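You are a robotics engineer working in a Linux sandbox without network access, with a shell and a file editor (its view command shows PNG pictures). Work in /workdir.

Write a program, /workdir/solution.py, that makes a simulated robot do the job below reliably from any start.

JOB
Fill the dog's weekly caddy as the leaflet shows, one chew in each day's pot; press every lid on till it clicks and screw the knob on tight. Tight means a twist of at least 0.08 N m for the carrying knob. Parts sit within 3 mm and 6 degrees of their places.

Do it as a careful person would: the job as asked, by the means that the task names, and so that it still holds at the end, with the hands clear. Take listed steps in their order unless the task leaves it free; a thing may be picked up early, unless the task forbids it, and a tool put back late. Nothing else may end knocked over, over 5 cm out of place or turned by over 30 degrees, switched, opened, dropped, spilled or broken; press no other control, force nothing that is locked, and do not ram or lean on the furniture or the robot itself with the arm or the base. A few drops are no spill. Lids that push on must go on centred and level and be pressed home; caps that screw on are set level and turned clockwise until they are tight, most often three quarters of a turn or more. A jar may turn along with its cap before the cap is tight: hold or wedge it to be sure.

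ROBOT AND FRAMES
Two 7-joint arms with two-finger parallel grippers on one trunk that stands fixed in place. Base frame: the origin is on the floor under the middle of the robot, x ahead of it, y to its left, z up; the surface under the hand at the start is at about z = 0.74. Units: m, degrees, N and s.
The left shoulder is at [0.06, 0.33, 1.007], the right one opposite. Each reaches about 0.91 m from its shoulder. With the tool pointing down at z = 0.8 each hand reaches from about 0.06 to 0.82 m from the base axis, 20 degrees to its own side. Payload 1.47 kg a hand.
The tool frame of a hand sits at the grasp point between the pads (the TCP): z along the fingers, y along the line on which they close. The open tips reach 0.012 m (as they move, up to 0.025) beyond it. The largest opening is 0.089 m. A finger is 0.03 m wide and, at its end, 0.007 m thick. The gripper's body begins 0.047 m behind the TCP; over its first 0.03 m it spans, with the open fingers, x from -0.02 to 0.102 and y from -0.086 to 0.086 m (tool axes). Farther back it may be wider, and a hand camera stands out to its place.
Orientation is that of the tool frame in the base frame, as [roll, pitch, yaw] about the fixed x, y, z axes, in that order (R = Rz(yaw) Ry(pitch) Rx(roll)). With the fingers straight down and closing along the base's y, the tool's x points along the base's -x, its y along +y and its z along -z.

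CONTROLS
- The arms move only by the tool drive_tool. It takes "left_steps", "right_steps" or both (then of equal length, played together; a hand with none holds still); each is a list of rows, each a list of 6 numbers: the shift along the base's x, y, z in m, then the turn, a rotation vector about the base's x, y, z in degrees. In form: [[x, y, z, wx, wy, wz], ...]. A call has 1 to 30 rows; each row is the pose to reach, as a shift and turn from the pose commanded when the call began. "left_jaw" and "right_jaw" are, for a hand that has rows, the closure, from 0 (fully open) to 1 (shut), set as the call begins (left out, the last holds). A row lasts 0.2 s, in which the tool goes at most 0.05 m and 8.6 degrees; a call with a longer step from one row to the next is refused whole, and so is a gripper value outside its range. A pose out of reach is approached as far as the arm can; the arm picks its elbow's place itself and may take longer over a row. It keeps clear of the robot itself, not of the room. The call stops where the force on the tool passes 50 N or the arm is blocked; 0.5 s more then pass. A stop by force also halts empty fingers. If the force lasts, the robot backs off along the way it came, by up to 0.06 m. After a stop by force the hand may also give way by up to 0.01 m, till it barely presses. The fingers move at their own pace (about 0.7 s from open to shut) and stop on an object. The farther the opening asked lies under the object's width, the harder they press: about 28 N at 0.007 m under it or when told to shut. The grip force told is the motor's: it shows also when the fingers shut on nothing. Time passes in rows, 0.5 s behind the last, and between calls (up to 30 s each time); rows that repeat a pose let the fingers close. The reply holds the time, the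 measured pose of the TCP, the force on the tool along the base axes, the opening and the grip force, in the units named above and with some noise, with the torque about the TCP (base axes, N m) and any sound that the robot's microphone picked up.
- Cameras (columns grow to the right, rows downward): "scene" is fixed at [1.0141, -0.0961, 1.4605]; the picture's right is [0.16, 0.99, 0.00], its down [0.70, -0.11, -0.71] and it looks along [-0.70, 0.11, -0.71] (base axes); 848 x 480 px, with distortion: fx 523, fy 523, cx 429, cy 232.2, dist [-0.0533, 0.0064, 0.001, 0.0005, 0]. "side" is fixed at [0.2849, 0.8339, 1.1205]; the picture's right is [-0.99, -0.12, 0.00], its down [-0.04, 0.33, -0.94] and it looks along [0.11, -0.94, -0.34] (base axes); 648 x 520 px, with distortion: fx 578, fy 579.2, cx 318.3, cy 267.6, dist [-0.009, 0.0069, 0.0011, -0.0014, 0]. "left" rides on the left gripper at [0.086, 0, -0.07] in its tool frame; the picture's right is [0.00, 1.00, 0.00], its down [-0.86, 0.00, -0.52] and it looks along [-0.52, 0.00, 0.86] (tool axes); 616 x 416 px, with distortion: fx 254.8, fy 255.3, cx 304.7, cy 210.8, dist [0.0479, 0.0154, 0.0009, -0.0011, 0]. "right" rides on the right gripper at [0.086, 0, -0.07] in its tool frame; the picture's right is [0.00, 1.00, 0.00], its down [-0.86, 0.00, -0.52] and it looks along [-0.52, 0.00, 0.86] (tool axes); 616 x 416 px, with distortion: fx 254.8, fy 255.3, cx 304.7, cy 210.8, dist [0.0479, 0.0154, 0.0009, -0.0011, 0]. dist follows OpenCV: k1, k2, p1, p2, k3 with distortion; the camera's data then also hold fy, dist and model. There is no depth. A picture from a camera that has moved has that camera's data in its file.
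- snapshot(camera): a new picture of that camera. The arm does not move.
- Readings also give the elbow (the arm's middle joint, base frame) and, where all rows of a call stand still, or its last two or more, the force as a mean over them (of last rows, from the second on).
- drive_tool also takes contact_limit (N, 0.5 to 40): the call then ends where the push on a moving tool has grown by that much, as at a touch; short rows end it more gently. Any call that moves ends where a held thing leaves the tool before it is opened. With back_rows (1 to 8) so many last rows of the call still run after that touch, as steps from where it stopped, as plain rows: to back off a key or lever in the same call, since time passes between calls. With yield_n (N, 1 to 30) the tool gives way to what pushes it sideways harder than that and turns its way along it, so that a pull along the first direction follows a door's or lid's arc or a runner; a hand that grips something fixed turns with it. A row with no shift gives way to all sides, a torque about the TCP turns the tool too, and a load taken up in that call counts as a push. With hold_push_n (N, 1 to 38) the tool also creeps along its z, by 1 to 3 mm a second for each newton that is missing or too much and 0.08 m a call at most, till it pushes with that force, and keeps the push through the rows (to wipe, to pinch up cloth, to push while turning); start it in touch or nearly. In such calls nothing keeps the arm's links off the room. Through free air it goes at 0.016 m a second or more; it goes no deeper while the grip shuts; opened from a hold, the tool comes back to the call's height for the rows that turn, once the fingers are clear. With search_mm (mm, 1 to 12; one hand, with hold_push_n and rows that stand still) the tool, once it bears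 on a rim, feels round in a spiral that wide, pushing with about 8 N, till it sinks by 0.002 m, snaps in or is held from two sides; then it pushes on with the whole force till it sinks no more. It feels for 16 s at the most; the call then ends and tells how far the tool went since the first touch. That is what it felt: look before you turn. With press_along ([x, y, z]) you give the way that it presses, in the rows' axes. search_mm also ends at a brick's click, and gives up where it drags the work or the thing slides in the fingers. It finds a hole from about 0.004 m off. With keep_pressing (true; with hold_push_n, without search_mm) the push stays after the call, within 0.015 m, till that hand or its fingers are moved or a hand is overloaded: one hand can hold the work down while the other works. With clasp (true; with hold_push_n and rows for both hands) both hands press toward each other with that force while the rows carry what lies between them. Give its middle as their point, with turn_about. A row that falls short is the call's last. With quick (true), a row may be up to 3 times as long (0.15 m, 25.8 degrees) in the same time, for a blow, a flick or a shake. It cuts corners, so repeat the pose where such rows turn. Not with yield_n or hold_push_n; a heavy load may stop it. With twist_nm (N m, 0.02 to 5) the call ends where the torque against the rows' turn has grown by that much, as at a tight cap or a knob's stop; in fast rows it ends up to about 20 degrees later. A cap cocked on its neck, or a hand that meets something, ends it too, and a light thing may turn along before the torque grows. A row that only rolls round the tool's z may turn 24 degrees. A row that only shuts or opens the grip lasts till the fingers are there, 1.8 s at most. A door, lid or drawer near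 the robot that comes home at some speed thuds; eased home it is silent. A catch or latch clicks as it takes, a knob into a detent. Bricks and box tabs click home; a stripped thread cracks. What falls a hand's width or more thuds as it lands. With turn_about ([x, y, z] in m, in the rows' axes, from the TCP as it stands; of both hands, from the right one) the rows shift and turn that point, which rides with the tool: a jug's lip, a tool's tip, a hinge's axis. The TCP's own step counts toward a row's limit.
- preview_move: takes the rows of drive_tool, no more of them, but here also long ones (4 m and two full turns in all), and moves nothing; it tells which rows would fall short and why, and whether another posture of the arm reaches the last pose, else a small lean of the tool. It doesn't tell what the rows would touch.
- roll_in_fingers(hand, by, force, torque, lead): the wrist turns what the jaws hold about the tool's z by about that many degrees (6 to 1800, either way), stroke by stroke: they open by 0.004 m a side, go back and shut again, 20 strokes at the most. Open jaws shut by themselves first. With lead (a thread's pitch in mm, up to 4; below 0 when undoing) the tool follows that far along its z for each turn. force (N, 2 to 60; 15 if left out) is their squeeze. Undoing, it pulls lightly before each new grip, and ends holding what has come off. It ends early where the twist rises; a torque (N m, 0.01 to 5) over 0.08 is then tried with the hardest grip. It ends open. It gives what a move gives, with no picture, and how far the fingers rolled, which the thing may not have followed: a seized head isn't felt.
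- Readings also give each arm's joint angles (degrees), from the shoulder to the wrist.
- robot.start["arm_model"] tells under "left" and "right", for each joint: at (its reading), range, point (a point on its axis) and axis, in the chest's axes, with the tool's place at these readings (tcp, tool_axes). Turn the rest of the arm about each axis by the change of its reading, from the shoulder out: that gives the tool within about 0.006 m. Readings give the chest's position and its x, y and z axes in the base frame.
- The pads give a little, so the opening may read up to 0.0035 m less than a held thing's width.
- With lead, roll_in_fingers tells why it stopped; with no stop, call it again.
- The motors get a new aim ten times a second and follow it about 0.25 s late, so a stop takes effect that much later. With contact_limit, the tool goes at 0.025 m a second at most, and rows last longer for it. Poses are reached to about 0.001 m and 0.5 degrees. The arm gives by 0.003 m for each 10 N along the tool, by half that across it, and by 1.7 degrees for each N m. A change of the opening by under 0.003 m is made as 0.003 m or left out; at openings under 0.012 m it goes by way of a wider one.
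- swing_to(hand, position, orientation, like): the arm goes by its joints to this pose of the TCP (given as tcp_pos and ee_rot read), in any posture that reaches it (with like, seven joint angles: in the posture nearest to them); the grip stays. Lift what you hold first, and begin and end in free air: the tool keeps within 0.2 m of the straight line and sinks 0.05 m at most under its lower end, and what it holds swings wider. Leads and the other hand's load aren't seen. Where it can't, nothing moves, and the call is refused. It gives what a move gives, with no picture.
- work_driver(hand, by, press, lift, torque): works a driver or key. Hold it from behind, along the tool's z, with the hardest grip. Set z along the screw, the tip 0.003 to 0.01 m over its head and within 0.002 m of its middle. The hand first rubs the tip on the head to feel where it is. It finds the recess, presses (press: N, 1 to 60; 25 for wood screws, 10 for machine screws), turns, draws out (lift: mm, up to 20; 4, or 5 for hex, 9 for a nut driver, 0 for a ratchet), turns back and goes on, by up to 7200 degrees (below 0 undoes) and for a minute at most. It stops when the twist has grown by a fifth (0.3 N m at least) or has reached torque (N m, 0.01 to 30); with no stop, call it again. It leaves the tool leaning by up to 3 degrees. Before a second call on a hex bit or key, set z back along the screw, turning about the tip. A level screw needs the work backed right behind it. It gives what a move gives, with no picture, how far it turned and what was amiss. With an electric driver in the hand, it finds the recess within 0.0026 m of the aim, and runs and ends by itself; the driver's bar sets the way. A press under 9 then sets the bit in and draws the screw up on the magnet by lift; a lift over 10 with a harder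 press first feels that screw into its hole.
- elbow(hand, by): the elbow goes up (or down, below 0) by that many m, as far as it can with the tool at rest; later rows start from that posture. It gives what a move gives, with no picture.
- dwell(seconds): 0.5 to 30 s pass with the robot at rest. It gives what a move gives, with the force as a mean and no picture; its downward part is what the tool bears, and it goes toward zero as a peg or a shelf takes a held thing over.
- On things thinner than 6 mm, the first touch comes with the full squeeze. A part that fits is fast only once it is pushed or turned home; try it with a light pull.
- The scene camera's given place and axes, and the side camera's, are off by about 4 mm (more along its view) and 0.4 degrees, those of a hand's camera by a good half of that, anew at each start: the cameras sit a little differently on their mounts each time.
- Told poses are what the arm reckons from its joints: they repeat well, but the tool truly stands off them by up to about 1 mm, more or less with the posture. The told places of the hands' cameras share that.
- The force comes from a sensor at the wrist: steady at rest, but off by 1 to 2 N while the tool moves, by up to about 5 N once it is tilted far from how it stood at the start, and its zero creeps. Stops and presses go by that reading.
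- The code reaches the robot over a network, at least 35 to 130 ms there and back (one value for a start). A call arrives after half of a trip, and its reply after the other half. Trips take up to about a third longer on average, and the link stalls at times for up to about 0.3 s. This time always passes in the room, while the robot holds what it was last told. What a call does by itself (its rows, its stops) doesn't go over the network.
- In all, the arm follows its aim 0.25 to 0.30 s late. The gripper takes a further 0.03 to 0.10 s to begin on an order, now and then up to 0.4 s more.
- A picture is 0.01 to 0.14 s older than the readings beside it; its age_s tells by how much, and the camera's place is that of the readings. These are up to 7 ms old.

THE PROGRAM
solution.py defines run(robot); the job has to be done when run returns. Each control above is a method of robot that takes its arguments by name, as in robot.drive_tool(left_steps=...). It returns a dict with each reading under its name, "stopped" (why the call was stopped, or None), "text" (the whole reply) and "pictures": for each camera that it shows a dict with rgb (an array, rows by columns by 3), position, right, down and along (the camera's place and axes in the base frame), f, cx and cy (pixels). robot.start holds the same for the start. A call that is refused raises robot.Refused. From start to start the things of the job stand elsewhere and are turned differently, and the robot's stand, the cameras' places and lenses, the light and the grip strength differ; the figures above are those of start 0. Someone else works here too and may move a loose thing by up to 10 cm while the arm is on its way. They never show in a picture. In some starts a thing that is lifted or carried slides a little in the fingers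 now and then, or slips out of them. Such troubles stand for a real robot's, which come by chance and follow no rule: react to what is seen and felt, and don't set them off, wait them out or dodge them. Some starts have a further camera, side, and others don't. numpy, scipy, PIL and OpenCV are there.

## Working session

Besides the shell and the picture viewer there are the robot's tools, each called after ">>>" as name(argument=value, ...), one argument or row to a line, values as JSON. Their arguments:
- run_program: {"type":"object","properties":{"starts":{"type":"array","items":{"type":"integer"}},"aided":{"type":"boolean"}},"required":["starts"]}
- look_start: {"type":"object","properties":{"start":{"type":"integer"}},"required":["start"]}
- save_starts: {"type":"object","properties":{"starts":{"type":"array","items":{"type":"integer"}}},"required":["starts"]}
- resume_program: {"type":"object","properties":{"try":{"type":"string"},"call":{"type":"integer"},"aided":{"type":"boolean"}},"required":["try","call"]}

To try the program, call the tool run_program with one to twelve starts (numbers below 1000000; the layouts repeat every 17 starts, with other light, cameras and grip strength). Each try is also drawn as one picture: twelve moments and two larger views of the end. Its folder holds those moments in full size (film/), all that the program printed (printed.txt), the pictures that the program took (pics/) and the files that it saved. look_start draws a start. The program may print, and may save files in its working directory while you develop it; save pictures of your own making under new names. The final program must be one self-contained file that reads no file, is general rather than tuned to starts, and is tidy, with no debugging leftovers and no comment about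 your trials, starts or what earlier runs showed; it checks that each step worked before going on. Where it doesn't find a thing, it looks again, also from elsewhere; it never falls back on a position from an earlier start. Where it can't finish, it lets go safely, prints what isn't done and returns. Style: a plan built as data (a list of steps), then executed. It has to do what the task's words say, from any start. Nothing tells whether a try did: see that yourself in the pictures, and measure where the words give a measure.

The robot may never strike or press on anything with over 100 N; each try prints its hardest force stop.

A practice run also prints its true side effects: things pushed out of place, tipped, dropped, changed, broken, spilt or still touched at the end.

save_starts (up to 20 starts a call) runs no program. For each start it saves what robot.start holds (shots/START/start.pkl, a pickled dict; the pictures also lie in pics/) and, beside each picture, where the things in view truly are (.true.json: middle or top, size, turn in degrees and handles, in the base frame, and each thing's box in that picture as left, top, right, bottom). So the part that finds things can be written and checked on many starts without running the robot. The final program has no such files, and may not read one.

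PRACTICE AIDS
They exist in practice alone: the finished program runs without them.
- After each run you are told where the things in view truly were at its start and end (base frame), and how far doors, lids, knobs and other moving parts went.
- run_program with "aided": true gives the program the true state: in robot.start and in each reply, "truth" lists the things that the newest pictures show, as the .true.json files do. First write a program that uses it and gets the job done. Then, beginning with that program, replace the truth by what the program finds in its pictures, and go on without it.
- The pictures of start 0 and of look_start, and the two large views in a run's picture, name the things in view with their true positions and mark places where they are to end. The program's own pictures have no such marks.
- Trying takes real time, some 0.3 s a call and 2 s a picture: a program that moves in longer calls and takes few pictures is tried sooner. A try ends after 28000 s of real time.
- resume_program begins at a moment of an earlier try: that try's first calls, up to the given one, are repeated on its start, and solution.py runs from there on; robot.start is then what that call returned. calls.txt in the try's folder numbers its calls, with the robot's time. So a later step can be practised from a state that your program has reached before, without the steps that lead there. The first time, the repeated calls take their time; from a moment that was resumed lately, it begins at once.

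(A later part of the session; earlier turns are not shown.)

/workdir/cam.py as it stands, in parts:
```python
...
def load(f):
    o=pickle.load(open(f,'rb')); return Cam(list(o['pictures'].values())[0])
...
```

```bash
cd /workdir; cat $(ls -d runs/* | tail -1)/printed.txt | cut -c1-400 | head -50
```

```text
dict_keys(['stopped', 'text', 'time', 'left_tcp_pos', 'left_ee_rot', 'left_force', 'left_torque', 'left_grip_width', 'left_grasp_force', 'left_joint angles', 'left_elbow', 'right_tcp_pos', 'right_ee_rot', 'right_force', 'right_torque', 'right_grip_width', 'right_grasp_force', 'right_joint angles', 'right_elbow', 'chest position', 'chest axes', 'taken', 'pictures', 'arm_model'])
roll t 212.6 p [0.4949, 0.0305, 0.8488] F [0.2, 0.2, 0.2] T [-0.02, 0.03, -0.01] w 0.0489 g 0.0 ['fingers rolled: 360.0', 'strokes: 3'] ['fingers rolled', 'strokes']
roll t 240.5 p [0.4936, 0.0314, 0.848] F [0.3, 0.1, 0.0] T [-0.02, 0.05, -0.01] w 0.0489 g 0.1 ['fingers rolled: 360.0', 'strokes: 3'] ['fingers rolled', 'strokes']
roll t 276.0 p [0.4934, 0.0311, 0.8481] F [0.3, 0.0, -0.1] T [-0.01, 0.04, -0.01] w 0.0495 g 0.1 ['fingers rolled: 309.0', 'strokes: 4', 'stopped: the twist at the wrist rose to the torque asked for'] ['fingers rolled', 'strokes']
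time: 276.0
left_tcp_pos: [0.4934, 0.0311, 0.8481]
left_ee_rot: [-178.8, 0.1, -117.4]
left_force: [0.3, 0.0, -0.1]
left_mean force: [0.27, 0.13, -0.09]
left_torque: [-0.01, 0.04, -0.01]
left_grip_width: 0.0495
left_grasp_force: 0.1
left_joint angles: [4.8, 21.3, 32.1, 114.1, -15.5, 47.5, -71.9]
left_elbow: [0.205, 0.29, 1.264]
right_tcp_pos: [0.3498, -0.3003, 0.95]
right_ee_rot: [179.9, -0.1, 179.9]
right_force: [0.1, 0.7, -0.3]
right_mean force: [0.18, 0.7, -0.38]
right_torque: [-0.1, 0.01, 0.0]
right_grip_width: 0.0576
right_grasp_force: 0.1
right_joint angles: [69.1, -59.1, -49.7, 147.8, -41.2, 82.0, -135.1]
right_elbow: [0.014, -0.5631, 1.187]
chest position: [0.0001, 0.0001, 1.0069]
chest axes: [[1.0, 0.0, 0.0], [0.0, 1.0, 0.0], [0.0, 0.0, 1.0]]
fingers rolled: 309.0
strokes: 4
stopped: the twist at the wrist rose to the torque asked for
z0.8240 t 284.2 p [0.4553, -0.0194, 0.8245] F [0.0, 0.7, -0.1] T [-0.09, 0.0, 0.01] w 0.0297 g 0.1 [] []
z0.8220 t 285.2 p [0.4555, -0.0189, 0.823] F [0.3, 0.7, 2.0] T [-0.1, 0.0, 0.01] w 0.03 g 0.3 [] []
z0.8200 t 286.2 p [0.4558, -0.0185, 0.8229] F [-0.5, -0.3, 6.2] T [-0.11, 0.03, 0.01] w 0.03 g 0.0 [] []
z0.8180 t 287.2 p [0.4563, -0.0183, 0.8228] F [-1.5, -0.7, 10.3] T [-0.15, 0.07, 0.0] w 0.0303 g 0.8 [] []
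z0.8160 t 288.2 p [0.4563, -0.018, 0.8226] F [-1.5, -1.8, 14.0] T [-0.2, 0.1, 0.01] w 0.0309 g 2.0 [] []
z0.8140 t 289.1 p [0.4563, -0.018, 0.8225] F [-1.5, -1.5, 15.8] T [-0.19, 0.13, 0.01] w 0.0309 g 2.8 [] []
z0.8120 t 290.7 p [0.4565, -0.0175, 0.8216] F [-3.2, -2.7, 21.4] T [-0.34, 0.24, -0.03] w 0.0291 g 7.6 ['heard: snap'] ['heard']
z0.8100 t 292.2 p [0.4567, -0.0171, 0.8217] F [-3.4, -3.6, 23.8] T [-0.39, 0.36, -0.02] w 0.0285 g 4.0 [] []
z0.8080 t 293.1 p [0.4568, -0.0171, 0.8217] F [-3.7, -3.1, 25.8] T [-0.38, 0.37, -0.04] w 0.0285 g 4.1 [] []
z0.8060 t 294.2 p [0.4571, -0.0167, 0.8213] F [-4.5, -4.1, 29.8] T [-0.47, 0.46, -0.03] w 0.0288 g 4.7 [] []
z0.8040 t 295.1 p [0.4573, -0.0164, 0.8212] F [-5.5, -5.6, 34.2] T [-0.55, 0.55, -0.02] w 0.0291 g 6.0 [] []
z0.8020 t 296.1 p [0.4575, -0.0162, 0.8211] F [-6.4, -6.9, 38.7] T [-0.65, 0.63, -0.03] w 0.0297 g 7.0 [] []
z0.8000 t 297.8 p [0.4576, -0.0161, 0.8213] F [-6.7, -8.6, 43.5] T [-0.53, 0.56, 0.13] w 0.0291 g 10.6 [] []
z0.8240 t 303.1 p [0.5093, -0.0316, 0.8244] F [0.3, 0.6, -0.3] T [-0.08, 0.03, 0.0] w 0.0303 g 0.1 [] []
z0.8220 t 304.1 p [0.5094, -0.0316, 0.8233] F [0.1, 0.5, 2.0] T [-0.11, 0.02, 0.01] w 0.0303 g 0.0 [] []
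z0.8200 t 305.0 p [0.5096, -0.0317, 0.8232] F [-0.1, 0.7, 5.3] T [-0.1, 0.03, 0.01] w 0.0303 g 0.1 [] []
z0.8180 t 306.0 p [0.5096, -0.0311, 0.823] F [-0.1, -0.9, 9.0] T [-0.18, 0.05, 0.0] w 0.0309 g 0.6 [] []
z0.8160 t 307.0 p [0.5098, -0.0307, 0.8227] F [-0.7, -0.8, 10.9] T [-0.2, 0.05, 0.0] w 0.0309 g 1.1 [] []
z0.8140 t 308.5 p [0.5097, -0.0305, 0.8212] F [-2.0, -0.2, 12.2] T [-0.19, 0.13, -0.02] w 0.0303 g 4.1 ['heard: snap'] ['heard']
z0.8120 t 310.0 p [0.5099, -0.0297, 0.8217] F [-2.1, -1.1, 13.9] T [-0.25, 0.06, -0.03] w 0.0255 g 0.0 [] []
z0.8100 t 311.6 p [0.51, -0.0296, 0.8212] F [-2.8, -2.9, 18.3] T [-0.31, 0.13, -0.02] w 0.0285 g 3.6 [] []
z0.8080 t 312.6 p [0.5099, -0.0292, 0.8212] F [-5.8, -3.8, 23.4] T [-0.43, 0.19, -0.03] w 0.0279 g 3.2 [] []
```

```bash
cd /workdir
python3 -c "
import pickle,numpy as np,json
for s in range(17):
    st=pickle.load(open(f'shots/{s}/start.pkl','rb'))
    print(s,st['left_joint angles'],st['right_joint angles'],st['left_ee_rot'],st['right_ee_rot'], st['arm_model']['left']['axis'][6],st['arm_model']['right']['axis'][6],st['pictures']['right']['f'])
m=st['arm_model']['left']; P=np.array(m['point']); print(np.linalg.norm(P[3]-P[0]),np.linalg.norm(P[4]-P[3]),P[6]-P[5],m['tcp']-P[6])
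"
```

```text
0 [34.2, -8.6, -17.4, 119.9, -2.8, 68.4, -162.0] [83.3, -18.9, -50.2, 117.4, -14.9, 75.4, -141.5] [-180.0, 0.0, -180.0] [179.9, 0.0, -179.9] [0.0005, 0.0, 1.0] [0.0007, 0.0019, -1.0] 254.8
1 [33.3, -11.3, 5.2, 111.0, 1.1, 80.3, -141.7] [-60.3, -38.0, 44.5, 127.4, 25.8, 82.5, 153.7] [-180.0, 0.0, -180.0] [180.0, 0.0, -179.8] [0.0004, 0.0, 1.0] [-0.0003, 0.0006, -1.0] 254.8
2 [61.5, -26.5, -23.3, 120.8, -10.2, 83.9, -138.5] [81.8, -27.1, -50.7, 125.8, -21.6, 73.2, -139.2] [-180.0, 0.0, -180.0] [180.0, 0.1, -179.9] [-0.0003, 0.0001, 1.0] [0.0022, 0.0007, -1.0] 254.8
3 [25.1, 6.4, 13.9, 97.1, -1.6, 76.7, -140.7] [-61.1, -32.2, 37.4, 119.3, 19.0, 87.4, 150.9] [-180.0, 0.0, -180.0] [179.9, 0.1, -180.0] [-0.0005, -0.0003, 1.0] [0.0019, 0.0015, -1.0] 254.8
4 [121.2, -39.8, -89.8, 100.7, -40.4, 82.0, -141.7] [84.8, -24.0, -49.7, 114.4, -18.3, 82.1, -139.8] [179.9, 0.0, -180.0] [-180.0, 0.1, -179.9] [0.0002, -0.0016, 1.0] [0.0015, 0.0006, -1.0] 254.8
5 [25.4, 6.2, 13.3, 91.7, -1.5, 82.3, -141.2] [-77.9, -21.6, 53.1, 118.4, 17.7, 75.7, 148.7] [180.0, 0.0, 180.0] [180.0, 0.0, -179.9] [-0.0002, -0.0002, 1.0] [-0.0001, 0.0003, -1.0] 254.8
6 [39.2, -16.4, -14.3, 118.1, -4.1, 77.9, -153.6] [93.5, -35.1, -67.2, 116.1, -32.5, 80.7, -143.5] [180.0, -0.1, -179.9] [-180.0, 0.1, 180.0] [0.0014, -0.0007, 1.0] [0.0012, 0.0004, -1.0] 254.8
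7 [39.4, -11.9, -13.5, 124.7, -3.0, 66.9, -152.6] [58.3, -24.1, -20.3, 116.8, -8.2, 85.9, -139.8] [180.0, 0.0, -179.9] [180.0, 0.0, 180.0] [0.0003, 0.0, 1.0] [0.0006, 0.0001, -1.0] 254.8
8 [28.7, -2.5, 3.1, 111.3, 0.2, 71.3, -148.3] [-58.6, -30.6, 39.2, 129.6, 19.5, 75.8, 151.6] [-180.0, -0.1, 180.0] [-180.0, 0.1, 180.0] [0.0012, -0.0004, 1.0] [0.0015, 0.0006, -1.0] 254.8
9 [40.5, -11.6, -13.1, 114.4, -2.7, 76.9, -151.7] [82.8, -23.1, -51.1, 123.5, -18.7, 72.5, -140.2] [180.0, 0.0, -180.0] [-180.0, 0.0, -180.0] [0.0002, -0.0004, 1.0] [-0.0002, -0.0003, -1.0] 254.8
10 [38.5, -17.2, -15.1, 127.1, -4.7, 69.6, -154.3] [83.1, -21.2, -51.1, 121.7, -17.1, 72.7, -140.8] [-180.0, 0.0, 180.0] [-180.0, 0.0, -180.0] [0.0007, -0.0003, 1.0] [0.0005, -0.0003, -1.0] 254.8
11 [38.4, -19.9, -15.6, 123.9, -5.5, 75.4, -154.9] [83.4, -17.2, -49.6, 113.2, -13.2, 78.5, -142.2] [179.9, 0.0, -179.9] [179.9, 0.0, -180.0] [0.0004, -0.001, 1.0] [-0.0007, 0.0016, -1.0] 254.8
12 [50.0, -15.9, -11.5, 116.6, -3.2, 79.0, -140.5] [62.7, -32.8, -24.5, 121.3, -13.0, 89.1, -138.1] [180.0, 0.0, -179.9] [180.0, 0.0, -180.0] [0.0002, 0.0, 1.0] [0.0002, -0.0003, -1.0] 254.8
13 [39.5, -15.3, -14.1, 117.5, -3.8, 77.4, -153.1] [77.7, -36.9, -42.4, 116.5, -23.9, 92.3, -139.4] [179.9, -0.1, -179.8] [180.0, 0.0, -180.0] [0.0011, -0.0009, 1.0] [0.0004, -0.0001, -1.0] 254.8
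14 [37.8, -20.6, -15.0, 119.5, -5.3, 80.5, -155.4] [79.9, -31.9, -48.5, 125.6, -23.6, 77.8, -138.4] [180.0, 0.0, -180.0] [179.7, 0.0, 179.8] [-0.0004, 0.0, 1.0] [-0.0006, 0.0053, -1.0] 254.8
15 [28.6, -3.3, 2.7, 112.4, 0.1, 70.8, -148.8] [-64.7, -39.2, 47.4, 123.4, 27.8, 86.0, 153.4] [-180.0, 0.0, -180.0] [180.0, 0.0, -180.0] [0.0001, -0.0003, 1.0] [0.0009, 0.0003, -1.0] 254.8
16 [39.3, -14.9, -14.3, 123.8, -3.9, 70.7, -153.3] [59.9, -21.2, -20.9, 115.5, -7.4, 84.5, -139.0] [-180.0, 0.0, -180.0] [180.0, 0.0, -179.9] [0.0002, -0.0008, 1.0] [0.0002, 0.0002, -1.0] 254.8
0.2976210678026675 0.3511177295438099 [ 0.0679 -0.0341 -0.097 ] [ 0.000e+00  1.000e-04 -1.498e-01]
```

>>> save_starts(
  starts=[17,18,19,20,21,22,23,24,25,26,27,28,29,30,31,32,33],
)

```text
shots/17: start.pkl, pics/000_scene.true.json, pics/000_right.true.json, pics/000_left.true.json, pics/000_side.true.json
shots/18: start.pkl, pics/000_scene.true.json, pics/000_right.true.json, pics/000_left.true.json, pics/000_side.true.json
shots/19: start.pkl, pics/000_scene.true.json, pics/000_right.true.json, pics/000_left.true.json, pics/000_side.true.json
shots/20: start.pkl, pics/000_scene.true.json, pics/000_right.true.json, pics/000_left.true.json, pics/000_side.true.json
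shots/21: start.pkl, pics/000_scene.true.json, pics/000_right.true.json, pics/000_left.true.json, pics/000_side.true.json
shots/22: start.pkl, pics/000_scene.true.json, pics/000_right.true.json, pics/000_left.true.json, pics/000_side.true.json
shots/23: start.pkl, pics/000_scene.true.json, pics/000_right.true.json, pics/000_left.true.json, pics/000_side.true.json
shots/24: start.pkl, pics/000_scene.true.json, pics/000_right.true.json, pics/000_left.true.json, pics/000_side.true.json
shots/25: start.pkl, pics/000_scene.true.json, pics/000_right.true.json, pics/000_left.true.json, pics/000_side.true.json
shots/26: start.pkl, pics/000_scene.true.json, pics/000_right.true.json, pics/000_left.true.json, pics/000_side.true.json
shots/27: start.pkl, pics/000_scene.true.json, pics/000_right.true.json, pics/000_left.true.json, pics/000_side.true.json
shots/28: start.pkl, pics/000_scene.true.json, pics/000_right.true.json, pics/000_left.true.json, pics/000_side.true.json
shots/29: start.pkl, pics/000_scene.true.json, pics/000_right.true.json, pics/000_left.true.json, pics/000_side.true.json
shots/30: start.pkl, pics/000_scene.true.json, pics/000_right.true.json, pics/000_left.true.json, pics/000_side.true.json
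shots/31: start.pkl, pics/000_scene.true.json, pics/000_right.true.json, pics/000_left.true.json, pics/000_side.true.json
shots/32: start.pkl, pics/000_scene.true.json, pics/000_right.true.json, pics/000_left.true.json, pics/000_side.true.json
shots/33: start.pkl, pics/000_scene.true.json, pics/000_right.true.json, pics/000_left.true.json, pics/000_side.true.json
```

```bash
cd /workdir; mkdir -p src
cat > src/a_base.py <<'E'
"""Fills the weekly chew caddy: seven chews, seven lids, then the carrying knob."""
from dataclasses import dataclass, field, replace

import cv2
import numpy as np
from scipy import ndimage
from scipy.optimize import least_squares
from scipy.spatial.transform import Rotation

UP = np.array([0.0, 0.0, 1.0])
TOOL_DOWN = np.diag([-1.0, 1.0, -1.0])

# The kit, in metres. Heights count from the table top.
TABLE_Z = 0.74
BOARD_H, BOARD_HALF, BOARD_SHIFT = 0.0117, (0.16, 0.32), -0.04
BASE_R, BASE_H = 0.092, 0.028
RING_R, POT_R, POT_INNER_R, RIM_H, POT_FLOOR_H = 0.063, 0.0185, 0.0145, 0.054, 0.0295
POST_R, STUD_H = 0.009, 0.075
DAYS = ("Mon", "Tue", "Wed", "Thu", "Fri", "Sat", "Sun")
POT_HUES = {"Mon": (0, 0.6), "Tue": (25, 0.72), "Wed": (52, 0.6),
            "Fri": (172, 0.45), "Sat": (220, 0.5), "Sun": (272, 0.35)}  # hue, least saturation


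# ---------------------------------------------------------------- geometry

def turn(axis, degrees):
    return Rotation.from_rotvec(np.asarray(axis, float) * degrees, degrees=True).as_matrix()


def unit(v):
    return v / np.maximum(np.linalg.norm(v, axis=-1, keepdims=True), 1e-12)


def heading(v):
    return np.degrees(np.arctan2(v[1], v[0]))


def level(degrees):
    return np.array([np.cos(np.radians(degrees)), np.sin(np.radians(degrees)), 0.0])


def wrap(degrees, period=360.0):
    return (degrees + period / 2) % period - period / 2


def angle_between(a, b):
    return np.degrees(np.arccos(np.clip(unit(a) @ unit(b), -1, 1)))


def swing(a, b):
    """The smallest rotation that takes direction a to direction b."""
    axis = np.cross(a, b)
    if np.linalg.norm(axis) < 1e-9:
        axis = np.cross(a, np.roll(a, 1) + [0.1, 0.2, 0.3])
    return turn(unit(axis), angle_between(a, b))


def circle(radius, z=0.0, n=48):
    a = np.arange(n) * 2 * np.pi / n
    return np.c_[radius * np.cos(a), radius * np.sin(a), np.full(n, z)]


def flat_distance(a, b):
    return np.linalg.norm((np.asarray(a) - b)[..., :2], axis=-1)


@dataclass
class Pose:
    pos: np.ndarray
    rot: np.ndarray = field(default_factory=lambda: np.eye(3))

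    def __matmul__(self, other):
        return Pose(self.pos + self.rot @ other.pos, self.rot @ other.rot)

    def inverse(self):
        return Pose(-self.rot.T @ self.pos, self.rot.T)

    def apply(self, points):
        return np.asarray(points, float) @ self.rot.T + self.pos

    def local(self, points):
        return (np.asarray(points, float) - self.pos) @ self.rot

    def shifted(self, by):
        return Pose(self.pos + by, self.rot)

    def at_height(self, z):
        return Pose(np.r_[self.pos[:2], z], self.rot)

    def nudged(self, step):
        """Shifted by step[:3] (mm) and turned by step[3:] (degrees) in the outer frame."""
        return Pose(self.pos + step[:3] / 1000, turn(step[3:], 1) @ self.rot)

    @property
    def axis(self):
        return self.rot[:, 2]


class View:
    """A picture with the pose and the lens of the camera that took it."""

    def __init__(self, picture, mount=None):
        self.rgb = np.asarray(picture["rgb"], np.float32)
        axes = np.array([picture["right"], picture["down"], picture["along"]], float).T
        self.told = Pose(np.array(picture["position"], float), Rotation.from_matrix(axes).as_matrix())
        self.pose = self.told if mount is None else self.told @ mount
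        self.focal = np.array([picture["f"], picture.get("fy", picture["f"])], float)
        self.middle = np.array([picture["cx"], picture["cy"]], float)
        self.dist = np.array(picture.get("dist", np.zeros(5)), float)
        self.hidden = np.zeros(self.rgb.shape[:2], np.uint8)

    def project(self, points, pose=None):
        q = (pose or self.pose).local(points)
        xy = np.clip(q[..., :2] / np.maximum(q[..., 2:], 1e-4), -1.6, 1.6)
        x, y = xy[..., 0], xy[..., 1]
        k1, k2, p1, p2, k3 = self.dist
        r2 = x * x + y * y
        gain = 1 + r2 * (k1 + r2 * (k2 + r2 * k3))
        bent = np.stack([x * gain + 2 * p1 * x * y + p2 * (r2 + 2 * x * x),
                         y * gain + p1 * (r2 + 2 * y * y) + 2 * p2 * x * y], -1)
        return np.where(q[..., 2:] > 1e-3, bent * self.focal + self.middle, -1e4)

    def on_plane(self, pixels, z):
        pixels = np.asarray(pixels, float)
        lens = np.array([[self.focal[0], 0, self.middle[0]], [0, self.focal[1], self.middle[1]], [0, 0, 1]])
        xy = cv2.undistortPointsIter(pixels.reshape(-1, 1, 2), lens, self.dist, None, None,
                                     (cv2.TERM_CRITERIA_COUNT, 20, 0)).reshape(-1, 2)
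        rays = np.c_[xy, np.ones(len(xy))] @ self.pose.rot.T
        points = self.pose.pos + rays * ((z - self.pose.pos[2]) / np.minimum(rays[:, 2:], -1e-3))
        return points.reshape(pixels.shape[:-1] + (3,))

    def sample(self, pixels, image=None):
        pixels = np.asarray(pixels, np.float32)
        image = self.rgb if image is None else image
        return cv2.remap(image, pixels[..., 0], pixels[..., 1], cv2.INTER_LINEAR)

    def shows(self, pixels):
        height, width = self.hidden.shape
        u, v = np.round(pixels[..., 0]).astype(int), np.round(pixels[..., 1]).astype(int)
        inside = (u >= 1) & (u < width - 1) & (v >= 1) & (v < height - 1)
        return inside & (self.hidden[np.clip(v, 0, height - 1), np.clip(u, 0, width - 1)] == 0)


# ---------------------------------------------------------------- the caddy

def pot_offset(day):
    """A pot's rim centre in the caddy's frame, which lies on the table under the post."""
    return RING_R * level(180 - DAYS.index(day) * 360 / len(DAYS)) + RIM_H * UP


def spot_caddy(views):
    """The caddy's rough pose, from where its ring of coloured pots shows; None if it doesn't."""
    cell = 0.004
    xs, ys = np.arange(0.1, 1.0, cell), np.arange(-0.6, 0.6, cell)
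    grid = np.stack(np.meshgrid(xs, ys, [TABLE_Z + RIM_H - 0.004], indexing="ij"), -1)[:, :, 0]
    shares = {day: np.zeros(grid.shape[:2]) for day in POT_HUES}
    for view in views:
        hsv = cv2.cvtColor(view.sample(view.project(grid)) / 255, cv2.COLOR_RGB2HSV)
        for day, (hue, saturation) in POT_HUES.items():
            match = (abs(wrap(hsv[..., 0] - hue)) < 16) & (hsv[..., 1] > saturation) & (hsv[..., 2] > 0.1)
            near = ndimage.gaussian_filter(match.astype(float), 0.011 / cell)
            around = ndimage.gaussian_filter(match.astype(float), 0.03 / cell)
            shares[day] += np.maximum(near - around, 0)
    best_score, best = 0.2, None
    for yaw in range(-180, 180, 6):
        rot = turn(UP, yaw)
        score = np.mean([np.sqrt(np.roll(share, -np.round(rot @ pot_offset(day) / cell).astype(int)[:2], (0, 1)))
                         for day, share in shares.items()], 0) ** 2
        i, j = np.unravel_index(score.argmax(), score.shape)
        if score[i, j] > best_score:
            best_score, best = score[i, j], Pose(np.array([xs[i], ys[j], TABLE_Z]), rot)
    return best
E
cat > tr.py <<'E'
import json,numpy as np
def truth(s):
    d={}
    for k in ('scene','side','left','right'):
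        try: th=json.load(open(f'/workdir/shots/{s%17}/pics/000_{k}.true.json'))['things']
        except: continue
        for t in th: d[(t['name'],tuple(t['centre']))]=t
    th=list(d.values())
    c=[t for t in th if 'caddy' in t['name']][0]; cc=np.array(c['centre'])
    if 'board' in c['name']: cc[0]+=0.04
    return cc[:2],[t for t in th if 'caddy' not in t['name']]
E
python3 -c "
import sys,pickle,time; sys.path.insert(0,'src')
from a_base import *
from tr import truth
for s in range(34):
    st=pickle.load(open(f'shots/{s}/start.pkl','rb')); t=time.time()
    c=spot_caddy([View(p) for p in st['pictures'].values()])
    c2=spot_caddy([View(st['pictures'][k]) for k in ('left','right')])
    print(s,len(st['pictures']),len(truth(s)[1]),np.round((c.pos[:2]-truth(s)[0])*1000),round(heading(c.rot[:,0])),c2 and np.round((c2.pos[:2]-truth(s)[0])*1000),round(time.time()-t,1), end=' | ')
    a=json.load(open(f'shots/{s}/pics/000_scene.true.json'))['things'][0]['centre'] if (json:=__import__('json')) else 0
    print(a)
"
```

```text
0 4 15 [ 1. -2.] 0 [-3. -2.] 0.4 | [0.369, -0.041, 0.76]
1 4 15 [-1. -2.] 0 [-1. -2.] 0.3 | [0.424, 0.219, 0.76]
2 4 15 [1. 0.] 0 [-3.  0.] 0.3 | [0.363, 0.135, 0.76]
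3 4 15 [-3.  0.] 0 [-3.  0.] 0.3 | [0.35, -0.069, 0.76]
4 4 15 [ 1. -2.] 0 [-3.  2.] 0.3 | [0.424, 0.334, 0.76]
5 4 15 [1. 0.] 0 [ 1. -4.] 0.3 | [0.517, 0.082, 0.76]
6 4 15 [3. 0.] 0 [-5.  0.] 0.3 | [0.413, -0.135, 0.748]
7 4 15 [-3.  0.] 0 [-3.  4.] 0.3 | [0.431, 0.093, 0.76]
8 4 15 [-1. -4.] 0 [-5.  0.] 0.3 | [0.429, -0.034, 0.76]
9 4 15 [-1.  0.] 0 [-1.  0.] 0.3 | [0.455, 0.179, 0.76]
10 4 15 [1. 0.] 0 [-7.  0.] 0.3 | [0.4, -0.032, 0.76]
11 4 15 [1. 0.] 0 [-3.  4.] 0.3 | [0.281, 0.292, 0.749]
12 4 15 [1. 2.] 0 [-3. -2.] 0.3 | [0.642, 0.148, 0.76]
13 4 15 [-3. -4.] 0 [-3.  0.] 0.3 | [0.542, 0.226, 0.748]
14 4 15 [ 1. -2.] 0 [-3. -2.] 0.3 | [0.373, 0.051, 0.748]
15 4 15 [-5.  0.] 0 [-5.  0.] 0.3 | [0.402, -0.21, 0.76]
16 4 15 [-3.  2.] 0 [-7. -2.] 0.3 | [0.405, -0.05, 0.76]
17 4 15 [1. 2.] 0 [-3. -2.] 0.3 | [0.369, -0.041, 0.76]
18 4 15 [-1. -2.] 0 [ 3. -6.] 0.3 | [0.424, 0.219, 0.76]
19 4 15 [1. 0.] 0 [-3.  4.] 0.3 | [0.363, 0.135, 0.76]
20 4 15 [1. 0.] 0 [-3. -4.] 0.3 | [0.35, -0.069, 0.76]
21 4 15 [1. 2.] 0 [-3. -2.] 0.3 | [0.424, 0.334, 0.76]
22 4 15 [1. 0.] 0 [-3. -4.] 0.3 | [0.517, 0.082, 0.76]
23 4 15 [-1.  0.] 0 [-9.  0.] 0.3 | [0.413, -0.135, 0.748]
24 4 15 [-3. -4.] 0 [-3.  0.] 0.3 | [0.431, 0.093, 0.76]
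25 4 15 [-1.  0.] 0 [-1.  0.] 0.3 | [0.429, -0.034, 0.76]
26 4 15 [-5. -4.] 0 [-5. -4.] 0.3 | [0.455, 0.179, 0.76]
27 4 15 [1. 0.] 0 [-7.  4.] 0.3 | [0.4, -0.032, 0.76]
28 4 15 [ 1. -4.] 0 [-3.  0.] 0.3 | [0.281, 0.292, 0.749]
29 4 15 [-3.  2.] 0 [-3.  2.] 0.3 | [0.642, 0.148, 0.76]
30 4 15 [-3.  0.] 0 [-3.  0.] 0.3 | [0.542, 0.226, 0.748]
31 4 15 [1. 2.] 0 [-3. -2.] 0.3 | [0.373, 0.051, 0.748]
32 4 15 [-1. -4.] 0 [-1.  0.] 0.3 | [0.402, -0.21, 0.76]
33 4 15 [-3. -2.] 0 [-3. -2.] 0.3 | [0.405, -0.05, 0.76]
```

```bash
cd /workdir; cat > src/c_hand.py <<'E'


# ---------------------------------------------------------------- the arms

FULL_OPENING = 0.0888
ARM_SPAN, WRIST_BACK, WRIST_ASIDE = 0.649, 0.247, 0.076
CAMERA_AT = np.array([0.086, 0.0, -0.07])
TRAVEL_H = 0.135


class Setback(Exception):
    """A step did not go as planned."""


def tool_rot(facing, lean=0.0):
    """Fingers down and the camera looking toward `facing`; `lean` tips it about the closing line."""
    return turn(UP, facing) @ TOOL_DOWN @ turn([0, 1, 0], lean)


def tip_reach(opening):
    """How far the finger tips stand out beyond the TCP; the fingers ride on 55 mm links."""
    return np.sqrt(0.055 ** 2 - (opening / 2 - 0.0089) ** 2) - 0.03


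def facing_of(rot):
    return heading(-(swing(rot[:, 2], -UP) @ rot)[:, 0])


class Hand:
    """One arm with its gripper and camera."""

    def __init__(self, robot, side):
        self.robot, self.side = robot, side
        self.sign = 1 if side == "left" else -1
        self.reply = robot.start
        self.shoulder = np.array(robot.start["chest position"]) + robot.start["arm_model"][side]["point"][0]
        self.mount = Pose(np.zeros(3))
        self.caddy = None
        self.sounds = []

    def read(self, name):
        return self.reply[f"{self.side}_{name}"]

    @property
    def pose(self):
        return Pose(np.array(self.read("tcp_pos"), float),
                    Rotation.from_euler("xyz", self.read("ee_rot"), degrees=True).as_matrix())

    @property
    def opening(self):
        return self.read("grip_width")

    def bearing(self, pos):
        return heading(pos - self.shoulder)

    def winding(self, pose):
        """The wrist's turn, 0 to 360; both ends have the camera on the shoulder's side."""
        return (facing_of(pose.rot) - self.bearing(pose.pos)) % 360

    def spare_reach(self, pose):
        arm = pose.pos - WRIST_BACK * pose.axis - self.shoulder
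        along = arm @ pose.axis
        return ARM_SPAN - np.hypot(along, np.linalg.norm(arm - along * pose.axis) - WRIST_ASIDE)

    def can_reach(self, pose, spare=0.012):
        return self.spare_reach(pose) > spare and 25 <= self.winding(pose) <= 335

    def within_reach(self, pose, spare=0.015):
        """The pose, drawn toward the shoulder as far as is needed to reach it."""
        inward = -level(self.bearing(pose.pos))
        for _ in range(100):
            if self.spare_reach(pose) > spare:
                break
            pose = pose.shifted(0.004 * inward)
        return pose

    def note(self, reply):
        self.reply = reply
        if reply.get("heard"):
            self.sounds.append(str(reply["heard"]))
        return reply["stopped"]

    def drive(self, rows, opening=None, **limits):
        """Plays rows that count from the pose last commanded; returns why they stopped, if they did."""
        order = {f"{self.side}_steps": [[float(v) for v in row] for row in rows]}
        if opening is not None:
            order[f"{self.side}_jaw"] = float(np.clip(1 - opening / FULL_OPENING, 0, 1))
        return self.note(self.robot.drive_tool(**order, **limits))

    def shift(self, by, step=0.03, rest=0, **options):
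        count = max(1, int(np.ceil(np.linalg.norm(by) / step)))
        return self.drive([np.r_[by * min(1, (i + 1) / count), 0, 0, 0] for i in range(count + rest)], **options)

    def set_opening(self, opening):
        self.drive([np.zeros(6)] * 3, opening)

    def path(self, goals, step):
        """Poses through the goals, a row apart, turning the way that the wrist's range allows."""
        start, poses = self.pose, []
        joint = 180 + self.sign * self.read("joint angles")[6]
        wound = joint + wrap(self.winding(start) - joint)
        for goal in goals:
            spin = self.winding(goal) - wound + wrap(self.bearing(goal.pos) - self.bearing(start.pos))
            tilts = [Rotation.from_matrix(swing(-UP, p.axis)).as_rotvec(degrees=True) for p in (start, goal)]
            count = int(np.ceil(max(1, np.linalg.norm(goal.pos - start.pos) / step,
                                    np.hypot(spin, 1.3 * np.linalg.norm(tilts[1] - tilts[0])) / 7.5)))
            for t in np.arange(1, count + 1) / count:
                rot = turn((1 - t) * tilts[0] + t * tilts[1], 1) @ tool_rot(facing_of(start.rot) + t * spin)
                poses.append(Pose((1 - t) * start.pos + t * goal.pos, rot))
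            start, wound = goal, self.winding(goal)
        return poses

    def move(self, *goals, step=0.04, rest=1, **options):
        """Goes through the goals; returns why it stopped, if it did."""
        start = self.pose
        poses = self.path(goals, step)
        poses += poses[-1:] * rest
        for first in range(0, len(poses), 22):
            part = poses[first:first + 22]
            stopped = self.drive([np.r_[p.pos - start.pos, Rotation.from_matrix(p.rot @ start.rot.T)
                                        .as_rotvec(degrees=True)] for p in part], **options)
            if stopped:
                return stopped
            start = part[-1]
        return None

    def go(self, *goals, **options):
        """A move through free air that has to arrive."""
        for _ in range(2):
            stopped = self.move(*goals, **options)
            if stopped:
                raise Setback(f"the {self.side} hand was {stopped}")
            miss = goals[-1].inverse() @ self.pose
            if np.linalg.norm(miss.pos) < 0.0025 and Rotation.from_matrix(miss.rot).magnitude() < np.radians(2):
                return
            goals = goals[-1:]
        raise Setback(f"the {self.side} hand fell short by {np.linalg.norm(miss.pos):.3f} m")

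    def travel(self, goal, **options):
        """Up, across above the caddy, and down to the goal."""
        here, clear = self.pose, TABLE_Z + TRAVEL_H
        over = [self.within_reach(p.at_height(clear), 0.005) for p in (here, goal) if p.pos[2] < clear - 0.005]
        self.go(*over, goal, **options)

    def camera_over(self, point, height, facing, ahead=0.3):
        """A pose with the camera `height` above the point and `ahead` times that before it."""
        rot = tool_rot(facing)
        return self.within_reach(Pose(point + height * (UP - ahead * level(facing)) - rot @ CAMERA_AT, rot))

    def inward(self, point, winding=90):
        """The facing that has the camera on the side of the robot's middle."""
        return self.bearing(point) + self.sign * winding

    def park(self):
        spot = np.array([0.34, self.sign * 0.44, TABLE_Z + 0.25])
        self.travel(Pose(spot, tool_rot(self.inward(spot))), step=0.048, rest=0)

    def straighten(self):
        """Swings to the parking place with the elbow upright."""
        spot = np.array([0.34, self.sign * 0.44, TABLE_Z + 0.25])
        winding = 90 if self.winding_now() < 180 else 270
        rot = tool_rot(self.bearing(spot) + winding)
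        like = [-self.sign * self.bearing(spot), -35, 0, 135, 0, 80, self.sign * (winding - 180)]
        self.note(self.robot.swing_to(hand=self.side, position=spot.tolist(), like=[float(v) for v in like],
                                      orientation=Rotation.from_matrix(rot).as_euler("xyz", degrees=True).tolist()))

    def winding_now(self):
        return 180 + self.sign * self.read("joint angles")[6]

    def look(self):
        self.note(self.robot.snapshot(camera=self.side))
        return View(self.reply["pictures"][self.side], self.mount)
E
cat > src/x_collect.py <<'E'

def run(robot):
    import pickle
    hands=[Hand(robot,s) for s in ('left','right')]
    caddy=spot_caddy([View(p) for p in robot.start['pictures'].values()])
    out=[]
    def look(h,tag):
        v=h.look(); p=dict(h.reply['pictures'][h.side]); out.append(dict(tag=tag,side=h.side,pic=p,tcp=h.read('tcp_pos'),rot=h.read('ee_rot'),w=h.opening))
        print(tag,h.side,h.reply['time'],h.read('tcp_pos'),h.read('joint angles'),round(h.winding(h.pose)),round(h.spare_reach(h.pose),3))
    for h in hands:
        h.straighten(); print(h.reply['time'],h.read('joint angles'))
    things=robot.start['truth']
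    for h in hands:
        c=caddy.pos+RIM_H*UP
        try:
            for w,hh in ((230,0.17),(150,0.15),(70,0.16)):
                h.travel(h.camera_over(c,hh,h.inward(c,w),0.25)); look(h,'cal')
            for dy in (0.02,0.24):
                p=caddy.apply([BOARD_SHIFT,h.sign*dy,BOARD_H])
                h.travel(h.camera_over(p,0.27,h.sign*90,0)); look(h,'survey')
            mine=[t for t in things if 'caddy' not in t['name'] and (t['centre'][1]-caddy.pos[1])*h.sign>0]
            odd=[t for t in mine if t['centre'][2]<0.7575 or 'knob' in t['name']]
            rest=[t for t in mine if t not in odd]
            for t in odd[:3]+rest[:1]:
                c=np.array(t['centre']); f=h.inward(c,60)
                h.travel(h.camera_over(c,0.15,f,0.1)); look(h,('close',t))
                h.go(h.within_reach(Pose(c+0.06*UP,tool_rot(f))),opening=0.065); look(h,('hover',t))
            h.travel(h.pose.at_height(0.88),opening=0.089)
        except Setback as e: print('SETBACK',e,h.reply['text'])
        h.park()
    pickle.dump(out,open('data.pkl','wb'))
E
cat src/a_base.py src/c_hand.py src/x_collect.py > solution.py
```

```text
(no output)
```

>>> run_program(
  starts=[1,4],
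  aided=true,
)

```text
start 1: the program crashed; ended at 8 s after 4 calls; force stops 0; side effects: none; picture: runs/006_start1/film.png
truly, at the start (base frame, m): joint chew middle [0.424, 0.219, 0.76], turned -15.0 degrees; probiotic chew middle [0.336, 0.278, 0.748], turned 10.0 degrees; salmon chew middle [0.287, 0.232, 0.76], turned -88.0 degrees; joint chew middle [0.297, -0.191, 0.76], turned 83.0 degrees; probiotic chew middle [0.254, 0.121, 0.76], turned 87.0 degrees; joint chew middle [0.332, 0.133, 0.76], turned -22.0 degrees; salmon chew middle [0.326, 0.086, 0.76], turned -174.0 degrees; window lid middle [0.236, 0.063, 0.755], turned 37.0 degrees; window lid middle [0.43, -0.31, 0.758], turned 90.0 degrees; window lid middle [0.295, -0.268, 0.758], turned 125.0 degrees; window lid middle [0.416, -0.393, 0.757], turned -19.0 degrees; window lid middle [0.492, -0.375, 0.758], turned 2.0 degrees; window lid middle [0.302, -0.366, 0.758], turned 8.0 degrees; window lid middle [0.301, -0.113, 0.758], turned 108.0 degrees; carrying knob middle [0.459, 0.163, 0.767], turned 123.0 degrees; weekly chew caddy middle [0.445, -0.07, 0.783], turned -90.0 degrees
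truly, at the end (base frame, m): joint chew middle [0.424, 0.219, 0.76], turned -15.0 degrees; probiotic chew middle [0.336, 0.278, 0.748], turned 10.0 degrees; salmon chew middle [0.287, 0.232, 0.76], turned -88.0 degrees; joint chew middle [0.297, -0.191, 0.76], turned 83.0 degrees; probiotic chew middle [0.254, 0.121, 0.76], turned 87.0 degrees; joint chew middle [0.332, 0.133, 0.76], turned -22.0 degrees; salmon chew middle [0.326, 0.086, 0.76], turned -174.0 degrees; window lid middle [0.236, 0.063, 0.755], turned 37.0 degrees; window lid middle [0.43, -0.31, 0.758], turned 90.0 degrees; window lid middle [0.295, -0.268, 0.758], turned 125.0 degrees; window lid middle [0.416, -0.393, 0.757], turned -19.0 degrees; window lid middle [0.492, -0.375, 0.758], turned 2.0 degrees; window lid middle [0.302, -0.366, 0.758], turned 8.0 degrees; window lid middle [0.301, -0.113, 0.758], turned 108.0 degrees; carrying knob middle [0.459, 0.163, 0.767], turned 123.0 degrees; weekly chew caddy middle [0.445, -0.07, 0.783], turned -90.0 degrees
2.3 [-15.7, -35.1, -5.0, 144.4, -2.8, 70.5, -87.3]
4.5 [-28.0, -34.8, 5.3, 144.1, 3.2, 70.8, 86.7]
Traceback (most recent call last):
  File "solution.py", line 361, in run
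    h.travel(h.camera_over(c,hh,h.inward(c,w),0.25)); look(h,'cal')
                                                      ~~~~^^^^^^^^^
  File "solution.py", line 352, in look
    v=h.look(); p=dict(h.reply['pictures'][h.side]); out.append(dict(tag=tag,side=h.side,pic=p,tcp=h.read('tcp_pos'),rot=h.read('ee_rot'),w=h.opening))
                                                                                                   ~~~~~~^^^^^^^^^^^
  File "solution.py", line 214, in read
    return self.reply[f"{self.side}_{name}"]
           ~~~~~~~~~~^^^^^^^^^^^^^^^^^^^^^^^
KeyError: 'left_tcp_pos'

start 4: the program crashed; ended at 10 s after 4 calls; force stops 0; side effects: none; picture: runs/006_start4/film.png
truly, at the start (base frame, m): joint chew middle [0.424, 0.334, 0.76], turned -168.0 degrees; probiotic chew middle [0.648, 0.16, 0.76], turned -102.0 degrees; salmon chew middle [0.421, 0.101, 0.76], turned 130.0 degrees; joint chew middle [0.459, -0.078, 0.76], turned 21.0 degrees; probiotic chew middle [0.45, 0.002, 0.76], turned 66.0 degrees; joint chew middle [0.551, 0.377, 0.748], turned -87.0 degrees; salmon chew middle [0.424, 0.228, 0.76], turned 164.0 degrees; window lid middle [0.525, -0.211, 0.758], turned -38.0 degrees; window lid middle [0.425, -0.179, 0.758], turned 134.0 degrees; window lid middle [0.675, -0.18, 0.758], turned -85.0 degrees; window lid middle [0.392, -0.272, 0.755], turned 31.0 degrees; window lid middle [0.387, -0.023, 0.755], turned -162.0 degrees; window lid middle [0.596, -0.122, 0.758], turned -94.0 degrees; window lid middle [0.616, -0.285, 0.758], turned -76.0 degrees; carrying knob middle [0.381, 0.051, 0.755], turned 58.0 degrees; weekly chew caddy middle [0.595, 0.03, 0.783], turned -90.0 degrees
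truly, at the end (base frame, m): joint chew middle [0.424, 0.334, 0.76], turned -168.0 degrees; probiotic chew middle [0.648, 0.16, 0.76], turned -102.0 degrees; salmon chew middle [0.421, 0.101, 0.76], turned 130.0 degrees; joint chew middle [0.459, -0.078, 0.76], turned 21.0 degrees; probiotic chew middle [0.45, 0.002, 0.76], turned 66.0 degrees; joint chew middle [0.551, 0.377, 0.748], turned -87.0 degrees; salmon chew middle [0.424, 0.228, 0.76], turned 164.0 degrees; window lid middle [0.525, -0.211, 0.758], turned -38.0 degrees; window lid middle [0.425, -0.179, 0.758], turned 134.0 degrees; window lid middle [0.675, -0.18, 0.758], turned -85.0 degrees; window lid middle [0.392, -0.272, 0.755], turned 31.0 degrees; window lid middle [0.387, -0.023, 0.755], turned -162.0 degrees; window lid middle [0.596, -0.122, 0.758], turned -94.0 degrees; window lid middle [0.616, -0.285, 0.758], turned -76.0 degrees; carrying knob middle [0.381, 0.051, 0.755], turned 58.0 degrees; weekly chew caddy middle [0.595, 0.03, 0.783], turned -90.0 degrees
3.8 [-15.5, -34.9, -5.0, 144.2, -3.1, 70.7, -87.1]
6.6 [-15.8, -35.1, -4.7, 144.4, -2.8, 70.4, -87.4]
Traceback (most recent call last):
  File "solution.py", line 361, in run
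    h.travel(h.camera_over(c,hh,h.inward(c,w),0.25)); look(h,'cal')
                                                      ~~~~^^^^^^^^^
  File "solution.py", line 352, in look
    v=h.look(); p=dict(h.reply['pictures'][h.side]); out.append(dict(tag=tag,side=h.side,pic=p,tcp=h.read('tcp_pos'),rot=h.read('ee_rot'),w=h.opening))
                                                                                                   ~~~~~~^^^^^^^^^^^
  File "solution.py", line 214, in read
    return self.reply[f"{self.side}_{name}"]
           ~~~~~~~~~~^^^^^^^^^^^^^^^^^^^^^^^
KeyError: 'left_tcp_pos'
```

```bash
cd /workdir; for d in $(ls -d runs/* | tail -2); do cat $d/printed.txt | sed 's/{.*}//' | cut -c1-200; done | head -70
```

```text
2.3 [-15.7, -35.1, -5.0, 144.4, -2.8, 70.5, -87.3]
4.5 [-28.0, -34.8, 5.3, 144.1, 3.2, 70.8, 86.7]
Traceback (most recent call last):
  File "solution.py", line 361, in run
    h.travel(h.camera_over(c,hh,h.inward(c,w),0.25)); look(h,'cal')
                                                      ~~~~^^^^^^^^^
  File "solution.py", line 352, in look
    v=h.look(); p=dict(h.reply['pictures'][h.side]); out.append(dict(tag=tag,side=h.side,pic=p,tcp=h.read('tcp_pos'),rot=h.read('ee_rot'),w=h.opening))
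                                                                                                   ~~~~~~^^^^^^^^^^^
  File "solution.py", line 214, in read
    return self.reply[f""]
           ~~~~~~~~~~^^^^^^^^^^^^^^^^^^^^^^^
KeyError: 'left_tcp_pos'
3.8 [-15.5, -34.9, -5.0, 144.2, -3.1, 70.7, -87.1]
6.6 [-15.8, -35.1, -4.7, 144.4, -2.8, 70.4, -87.4]
Traceback (most recent call last):
  File "solution.py", line 361, in run
    h.travel(h.camera_over(c,hh,h.inward(c,w),0.25)); look(h,'cal')
                                                      ~~~~^^^^^^^^^
  File "solution.py", line 352, in look
    v=h.look(); p=dict(h.reply['pictures'][h.side]); out.append(dict(tag=tag,side=h.side,pic=p,tcp=h.read('tcp_pos'),rot=h.read('ee_rot'),w=h.opening))
                                                                                                   ~~~~~~^^^^^^^^^^^
  File "solution.py", line 214, in read
    return self.reply[f""]
           ~~~~~~~~~~^^^^^^^^^^^^^^^^^^^^^^^
KeyError: 'left_tcp_pos'
```

```bash
cd /workdir; python3 - <<'E'
s=open('src/c_hand.py').read()
s=s.replace('''        self.note(self.robot.snapshot(camera=self.side))
        return View(self.reply["pictures"][self.side], self.mount)''','''        return View(self.robot.snapshot(camera=self.side)["pictures"][self.side], self.mount)''')
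a=s.index('    def park(self):'); b=s.index('    def look(self):')
s=s[:a]+'''    @property
    def home(self):
        spot = np.array([0.34, self.sign * 0.44, TABLE_Z + 0.25])
        return Pose(spot, tool_rot(self.inward(spot)))

    def park(self):
        if np.linalg.norm(self.pose.pos - self.home.pos) > 0.02:
            self.travel(self.home, step=0.048)

    def straighten(self):
        """Swings to the parking place with the elbow upright and the wrist well within its range."""
        home = self.home
        like = [float(-self.sign * self.bearing(home.pos)), -35, 0, 135, 0, 80, -90]
        angles = Rotation.from_matrix(home.rot).as_euler("xyz", degrees=True)
        self.note(self.robot.swing_to(hand=self.side, position=home.pos.tolist(),
                                      orientation=angles.tolist(), like=like))

'''+s[b:]
open('src/c_hand.py','w').write(s)
s=open('src/x_collect.py').read()
s=s.replace("v=h.look(); p=dict(h.reply['pictures'][h.side]);","p=dict(robot.snapshot(camera=h.side)['pictures'][h.side]);")
s=s.replace("    import pickle\n","    import pickle,builtins\n    lf=open('log.txt','w')\n    def print(*a): builtins.print(*a,file=lf,flush=True)\n")
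open('src/x_collect.py','w').write(s)
E
cat src/a_base.py src/c_hand.py src/x_collect.py > solution.py
```

```text
(no output)
```

>>> run_program(
  starts=[1,2],
  aided=true,
)

```text
start 1: the program ran to its end; ended at 72 s after 50 calls; force stops 0; side effects: none; picture: runs/007_start1/film.png
truly, at the start (base frame, m): joint chew middle [0.424, 0.219, 0.76], turned -15.0 degrees; probiotic chew middle [0.336, 0.278, 0.748], turned 10.0 degrees; salmon chew middle [0.287, 0.232, 0.76], turned -88.0 degrees; joint chew middle [0.297, -0.191, 0.76], turned 83.0 degrees; probiotic chew middle [0.254, 0.121, 0.76], turned 87.0 degrees; joint chew middle [0.332, 0.133, 0.76], turned -22.0 degrees; salmon chew middle [0.326, 0.086, 0.76], turned -174.0 degrees; window lid middle [0.236, 0.063, 0.755], turned 37.0 degrees; window lid middle [0.43, -0.31, 0.758], turned 90.0 degrees; window lid middle [0.295, -0.268, 0.758], turned 125.0 degrees; window lid middle [0.416, -0.393, 0.757], turned -19.0 degrees; window lid middle [0.492, -0.375, 0.758], turned 2.0 degrees; window lid middle [0.302, -0.366, 0.758], turned 8.0 degrees; window lid middle [0.301, -0.113, 0.758], turned 108.0 degrees; carrying knob middle [0.459, 0.163, 0.767], turned 123.0 degrees; weekly chew caddy middle [0.445, -0.07, 0.783], turned -90.0 degrees
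truly, at the end (base frame, m): joint chew middle [0.424, 0.219, 0.76], turned -15.0 degrees; probiotic chew middle [0.336, 0.278, 0.748], turned 10.0 degrees; salmon chew middle [0.287, 0.232, 0.76], turned -88.0 degrees; joint chew middle [0.297, -0.191, 0.76], turned 83.0 degrees; probiotic chew middle [0.254, 0.121, 0.76], turned 87.0 degrees; joint chew middle [0.332, 0.133, 0.76], turned -22.0 degrees; salmon chew middle [0.326, 0.086, 0.76], turned -174.0 degrees; window lid middle [0.236, 0.063, 0.755], turned 37.0 degrees; window lid middle [0.43, -0.31, 0.758], turned 90.0 degrees; window lid middle [0.295, -0.268, 0.758], turned 125.0 degrees; window lid middle [0.416, -0.393, 0.757], turned -19.0 degrees; window lid middle [0.492, -0.375, 0.758], turned 2.0 degrees; window lid middle [0.302, -0.366, 0.758], turned 8.0 degrees; window lid middle [0.301, -0.113, 0.758], turned 108.0 degrees; carrying knob middle [0.459, 0.163, 0.767], turned 123.0 degrees; weekly chew caddy middle [0.445, -0.07, 0.783], turned -90.0 degrees

start 2: the program ran to its end; ended at 59 s after 42 calls; force stops 0; side effects: none; picture: runs/007_start2/film.png
truly, at the start (base frame, m): joint chew middle [0.363, 0.135, 0.76], turned 66.0 degrees; probiotic chew middle [0.306, 0.049, 0.76], turned -70.0 degrees; salmon chew middle [0.308, -0.006, 0.76], turned 28.0 degrees; joint chew middle [0.324, 0.166, 0.76], turned 158.0 degrees; probiotic chew middle [0.395, 0.238, 0.76], turned 143.0 degrees; joint chew middle [0.486, 0.252, 0.76], turned 21.0 degrees; salmon chew middle [0.442, 0.112, 0.76], turned -35.0 degrees; window lid middle [0.462, -0.336, 0.758], turned -144.0 degrees; window lid middle [0.397, -0.262, 0.758], turned -115.0 degrees; window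 lid middle [0.607, -0.244, 0.758], turned -76.0 degrees; window lid middle [0.534, -0.328, 0.758], turned 19.0 degrees; window lid middle [0.288, -0.218, 0.755], turned 86.0 degrees; window lid middle [0.333, -0.097, 0.758], turned -83.0 degrees; window lid middle [0.553, 0.192, 0.758], turned 111.0 degrees; carrying knob middle [0.36, 0.401, 0.756], turned 170.0 degrees; weekly chew caddy middle [0.495, -0.02, 0.783], turned -90.0 degrees
truly, at the end (base frame, m): joint chew middle [0.363, 0.135, 0.76], turned 66.0 degrees; probiotic chew middle [0.306, 0.049, 0.76], turned -70.0 degrees; salmon chew middle [0.308, -0.006, 0.76], turned 28.0 degrees; joint chew middle [0.324, 0.166, 0.76], turned 158.0 degrees; probiotic chew middle [0.395, 0.238, 0.76], turned 143.0 degrees; joint chew middle [0.486, 0.252, 0.76], turned 21.0 degrees; salmon chew middle [0.442, 0.112, 0.76], turned -35.0 degrees; window lid middle [0.462, -0.336, 0.758], turned -144.0 degrees; window lid middle [0.397, -0.262, 0.758], turned -115.0 degrees; window lid middle [0.607, -0.244, 0.758], turned -76.0 degrees; window lid middle [0.534, -0.328, 0.758], turned 19.0 degrees; window lid middle [0.288, -0.218, 0.755], turned 86.0 degrees; window lid middle [0.333, -0.097, 0.758], turned -83.0 degrees; window lid middle [0.553, 0.192, 0.758], turned 111.0 degrees; carrying knob middle [0.36, 0.401, 0.756], turned 170.0 degrees
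```

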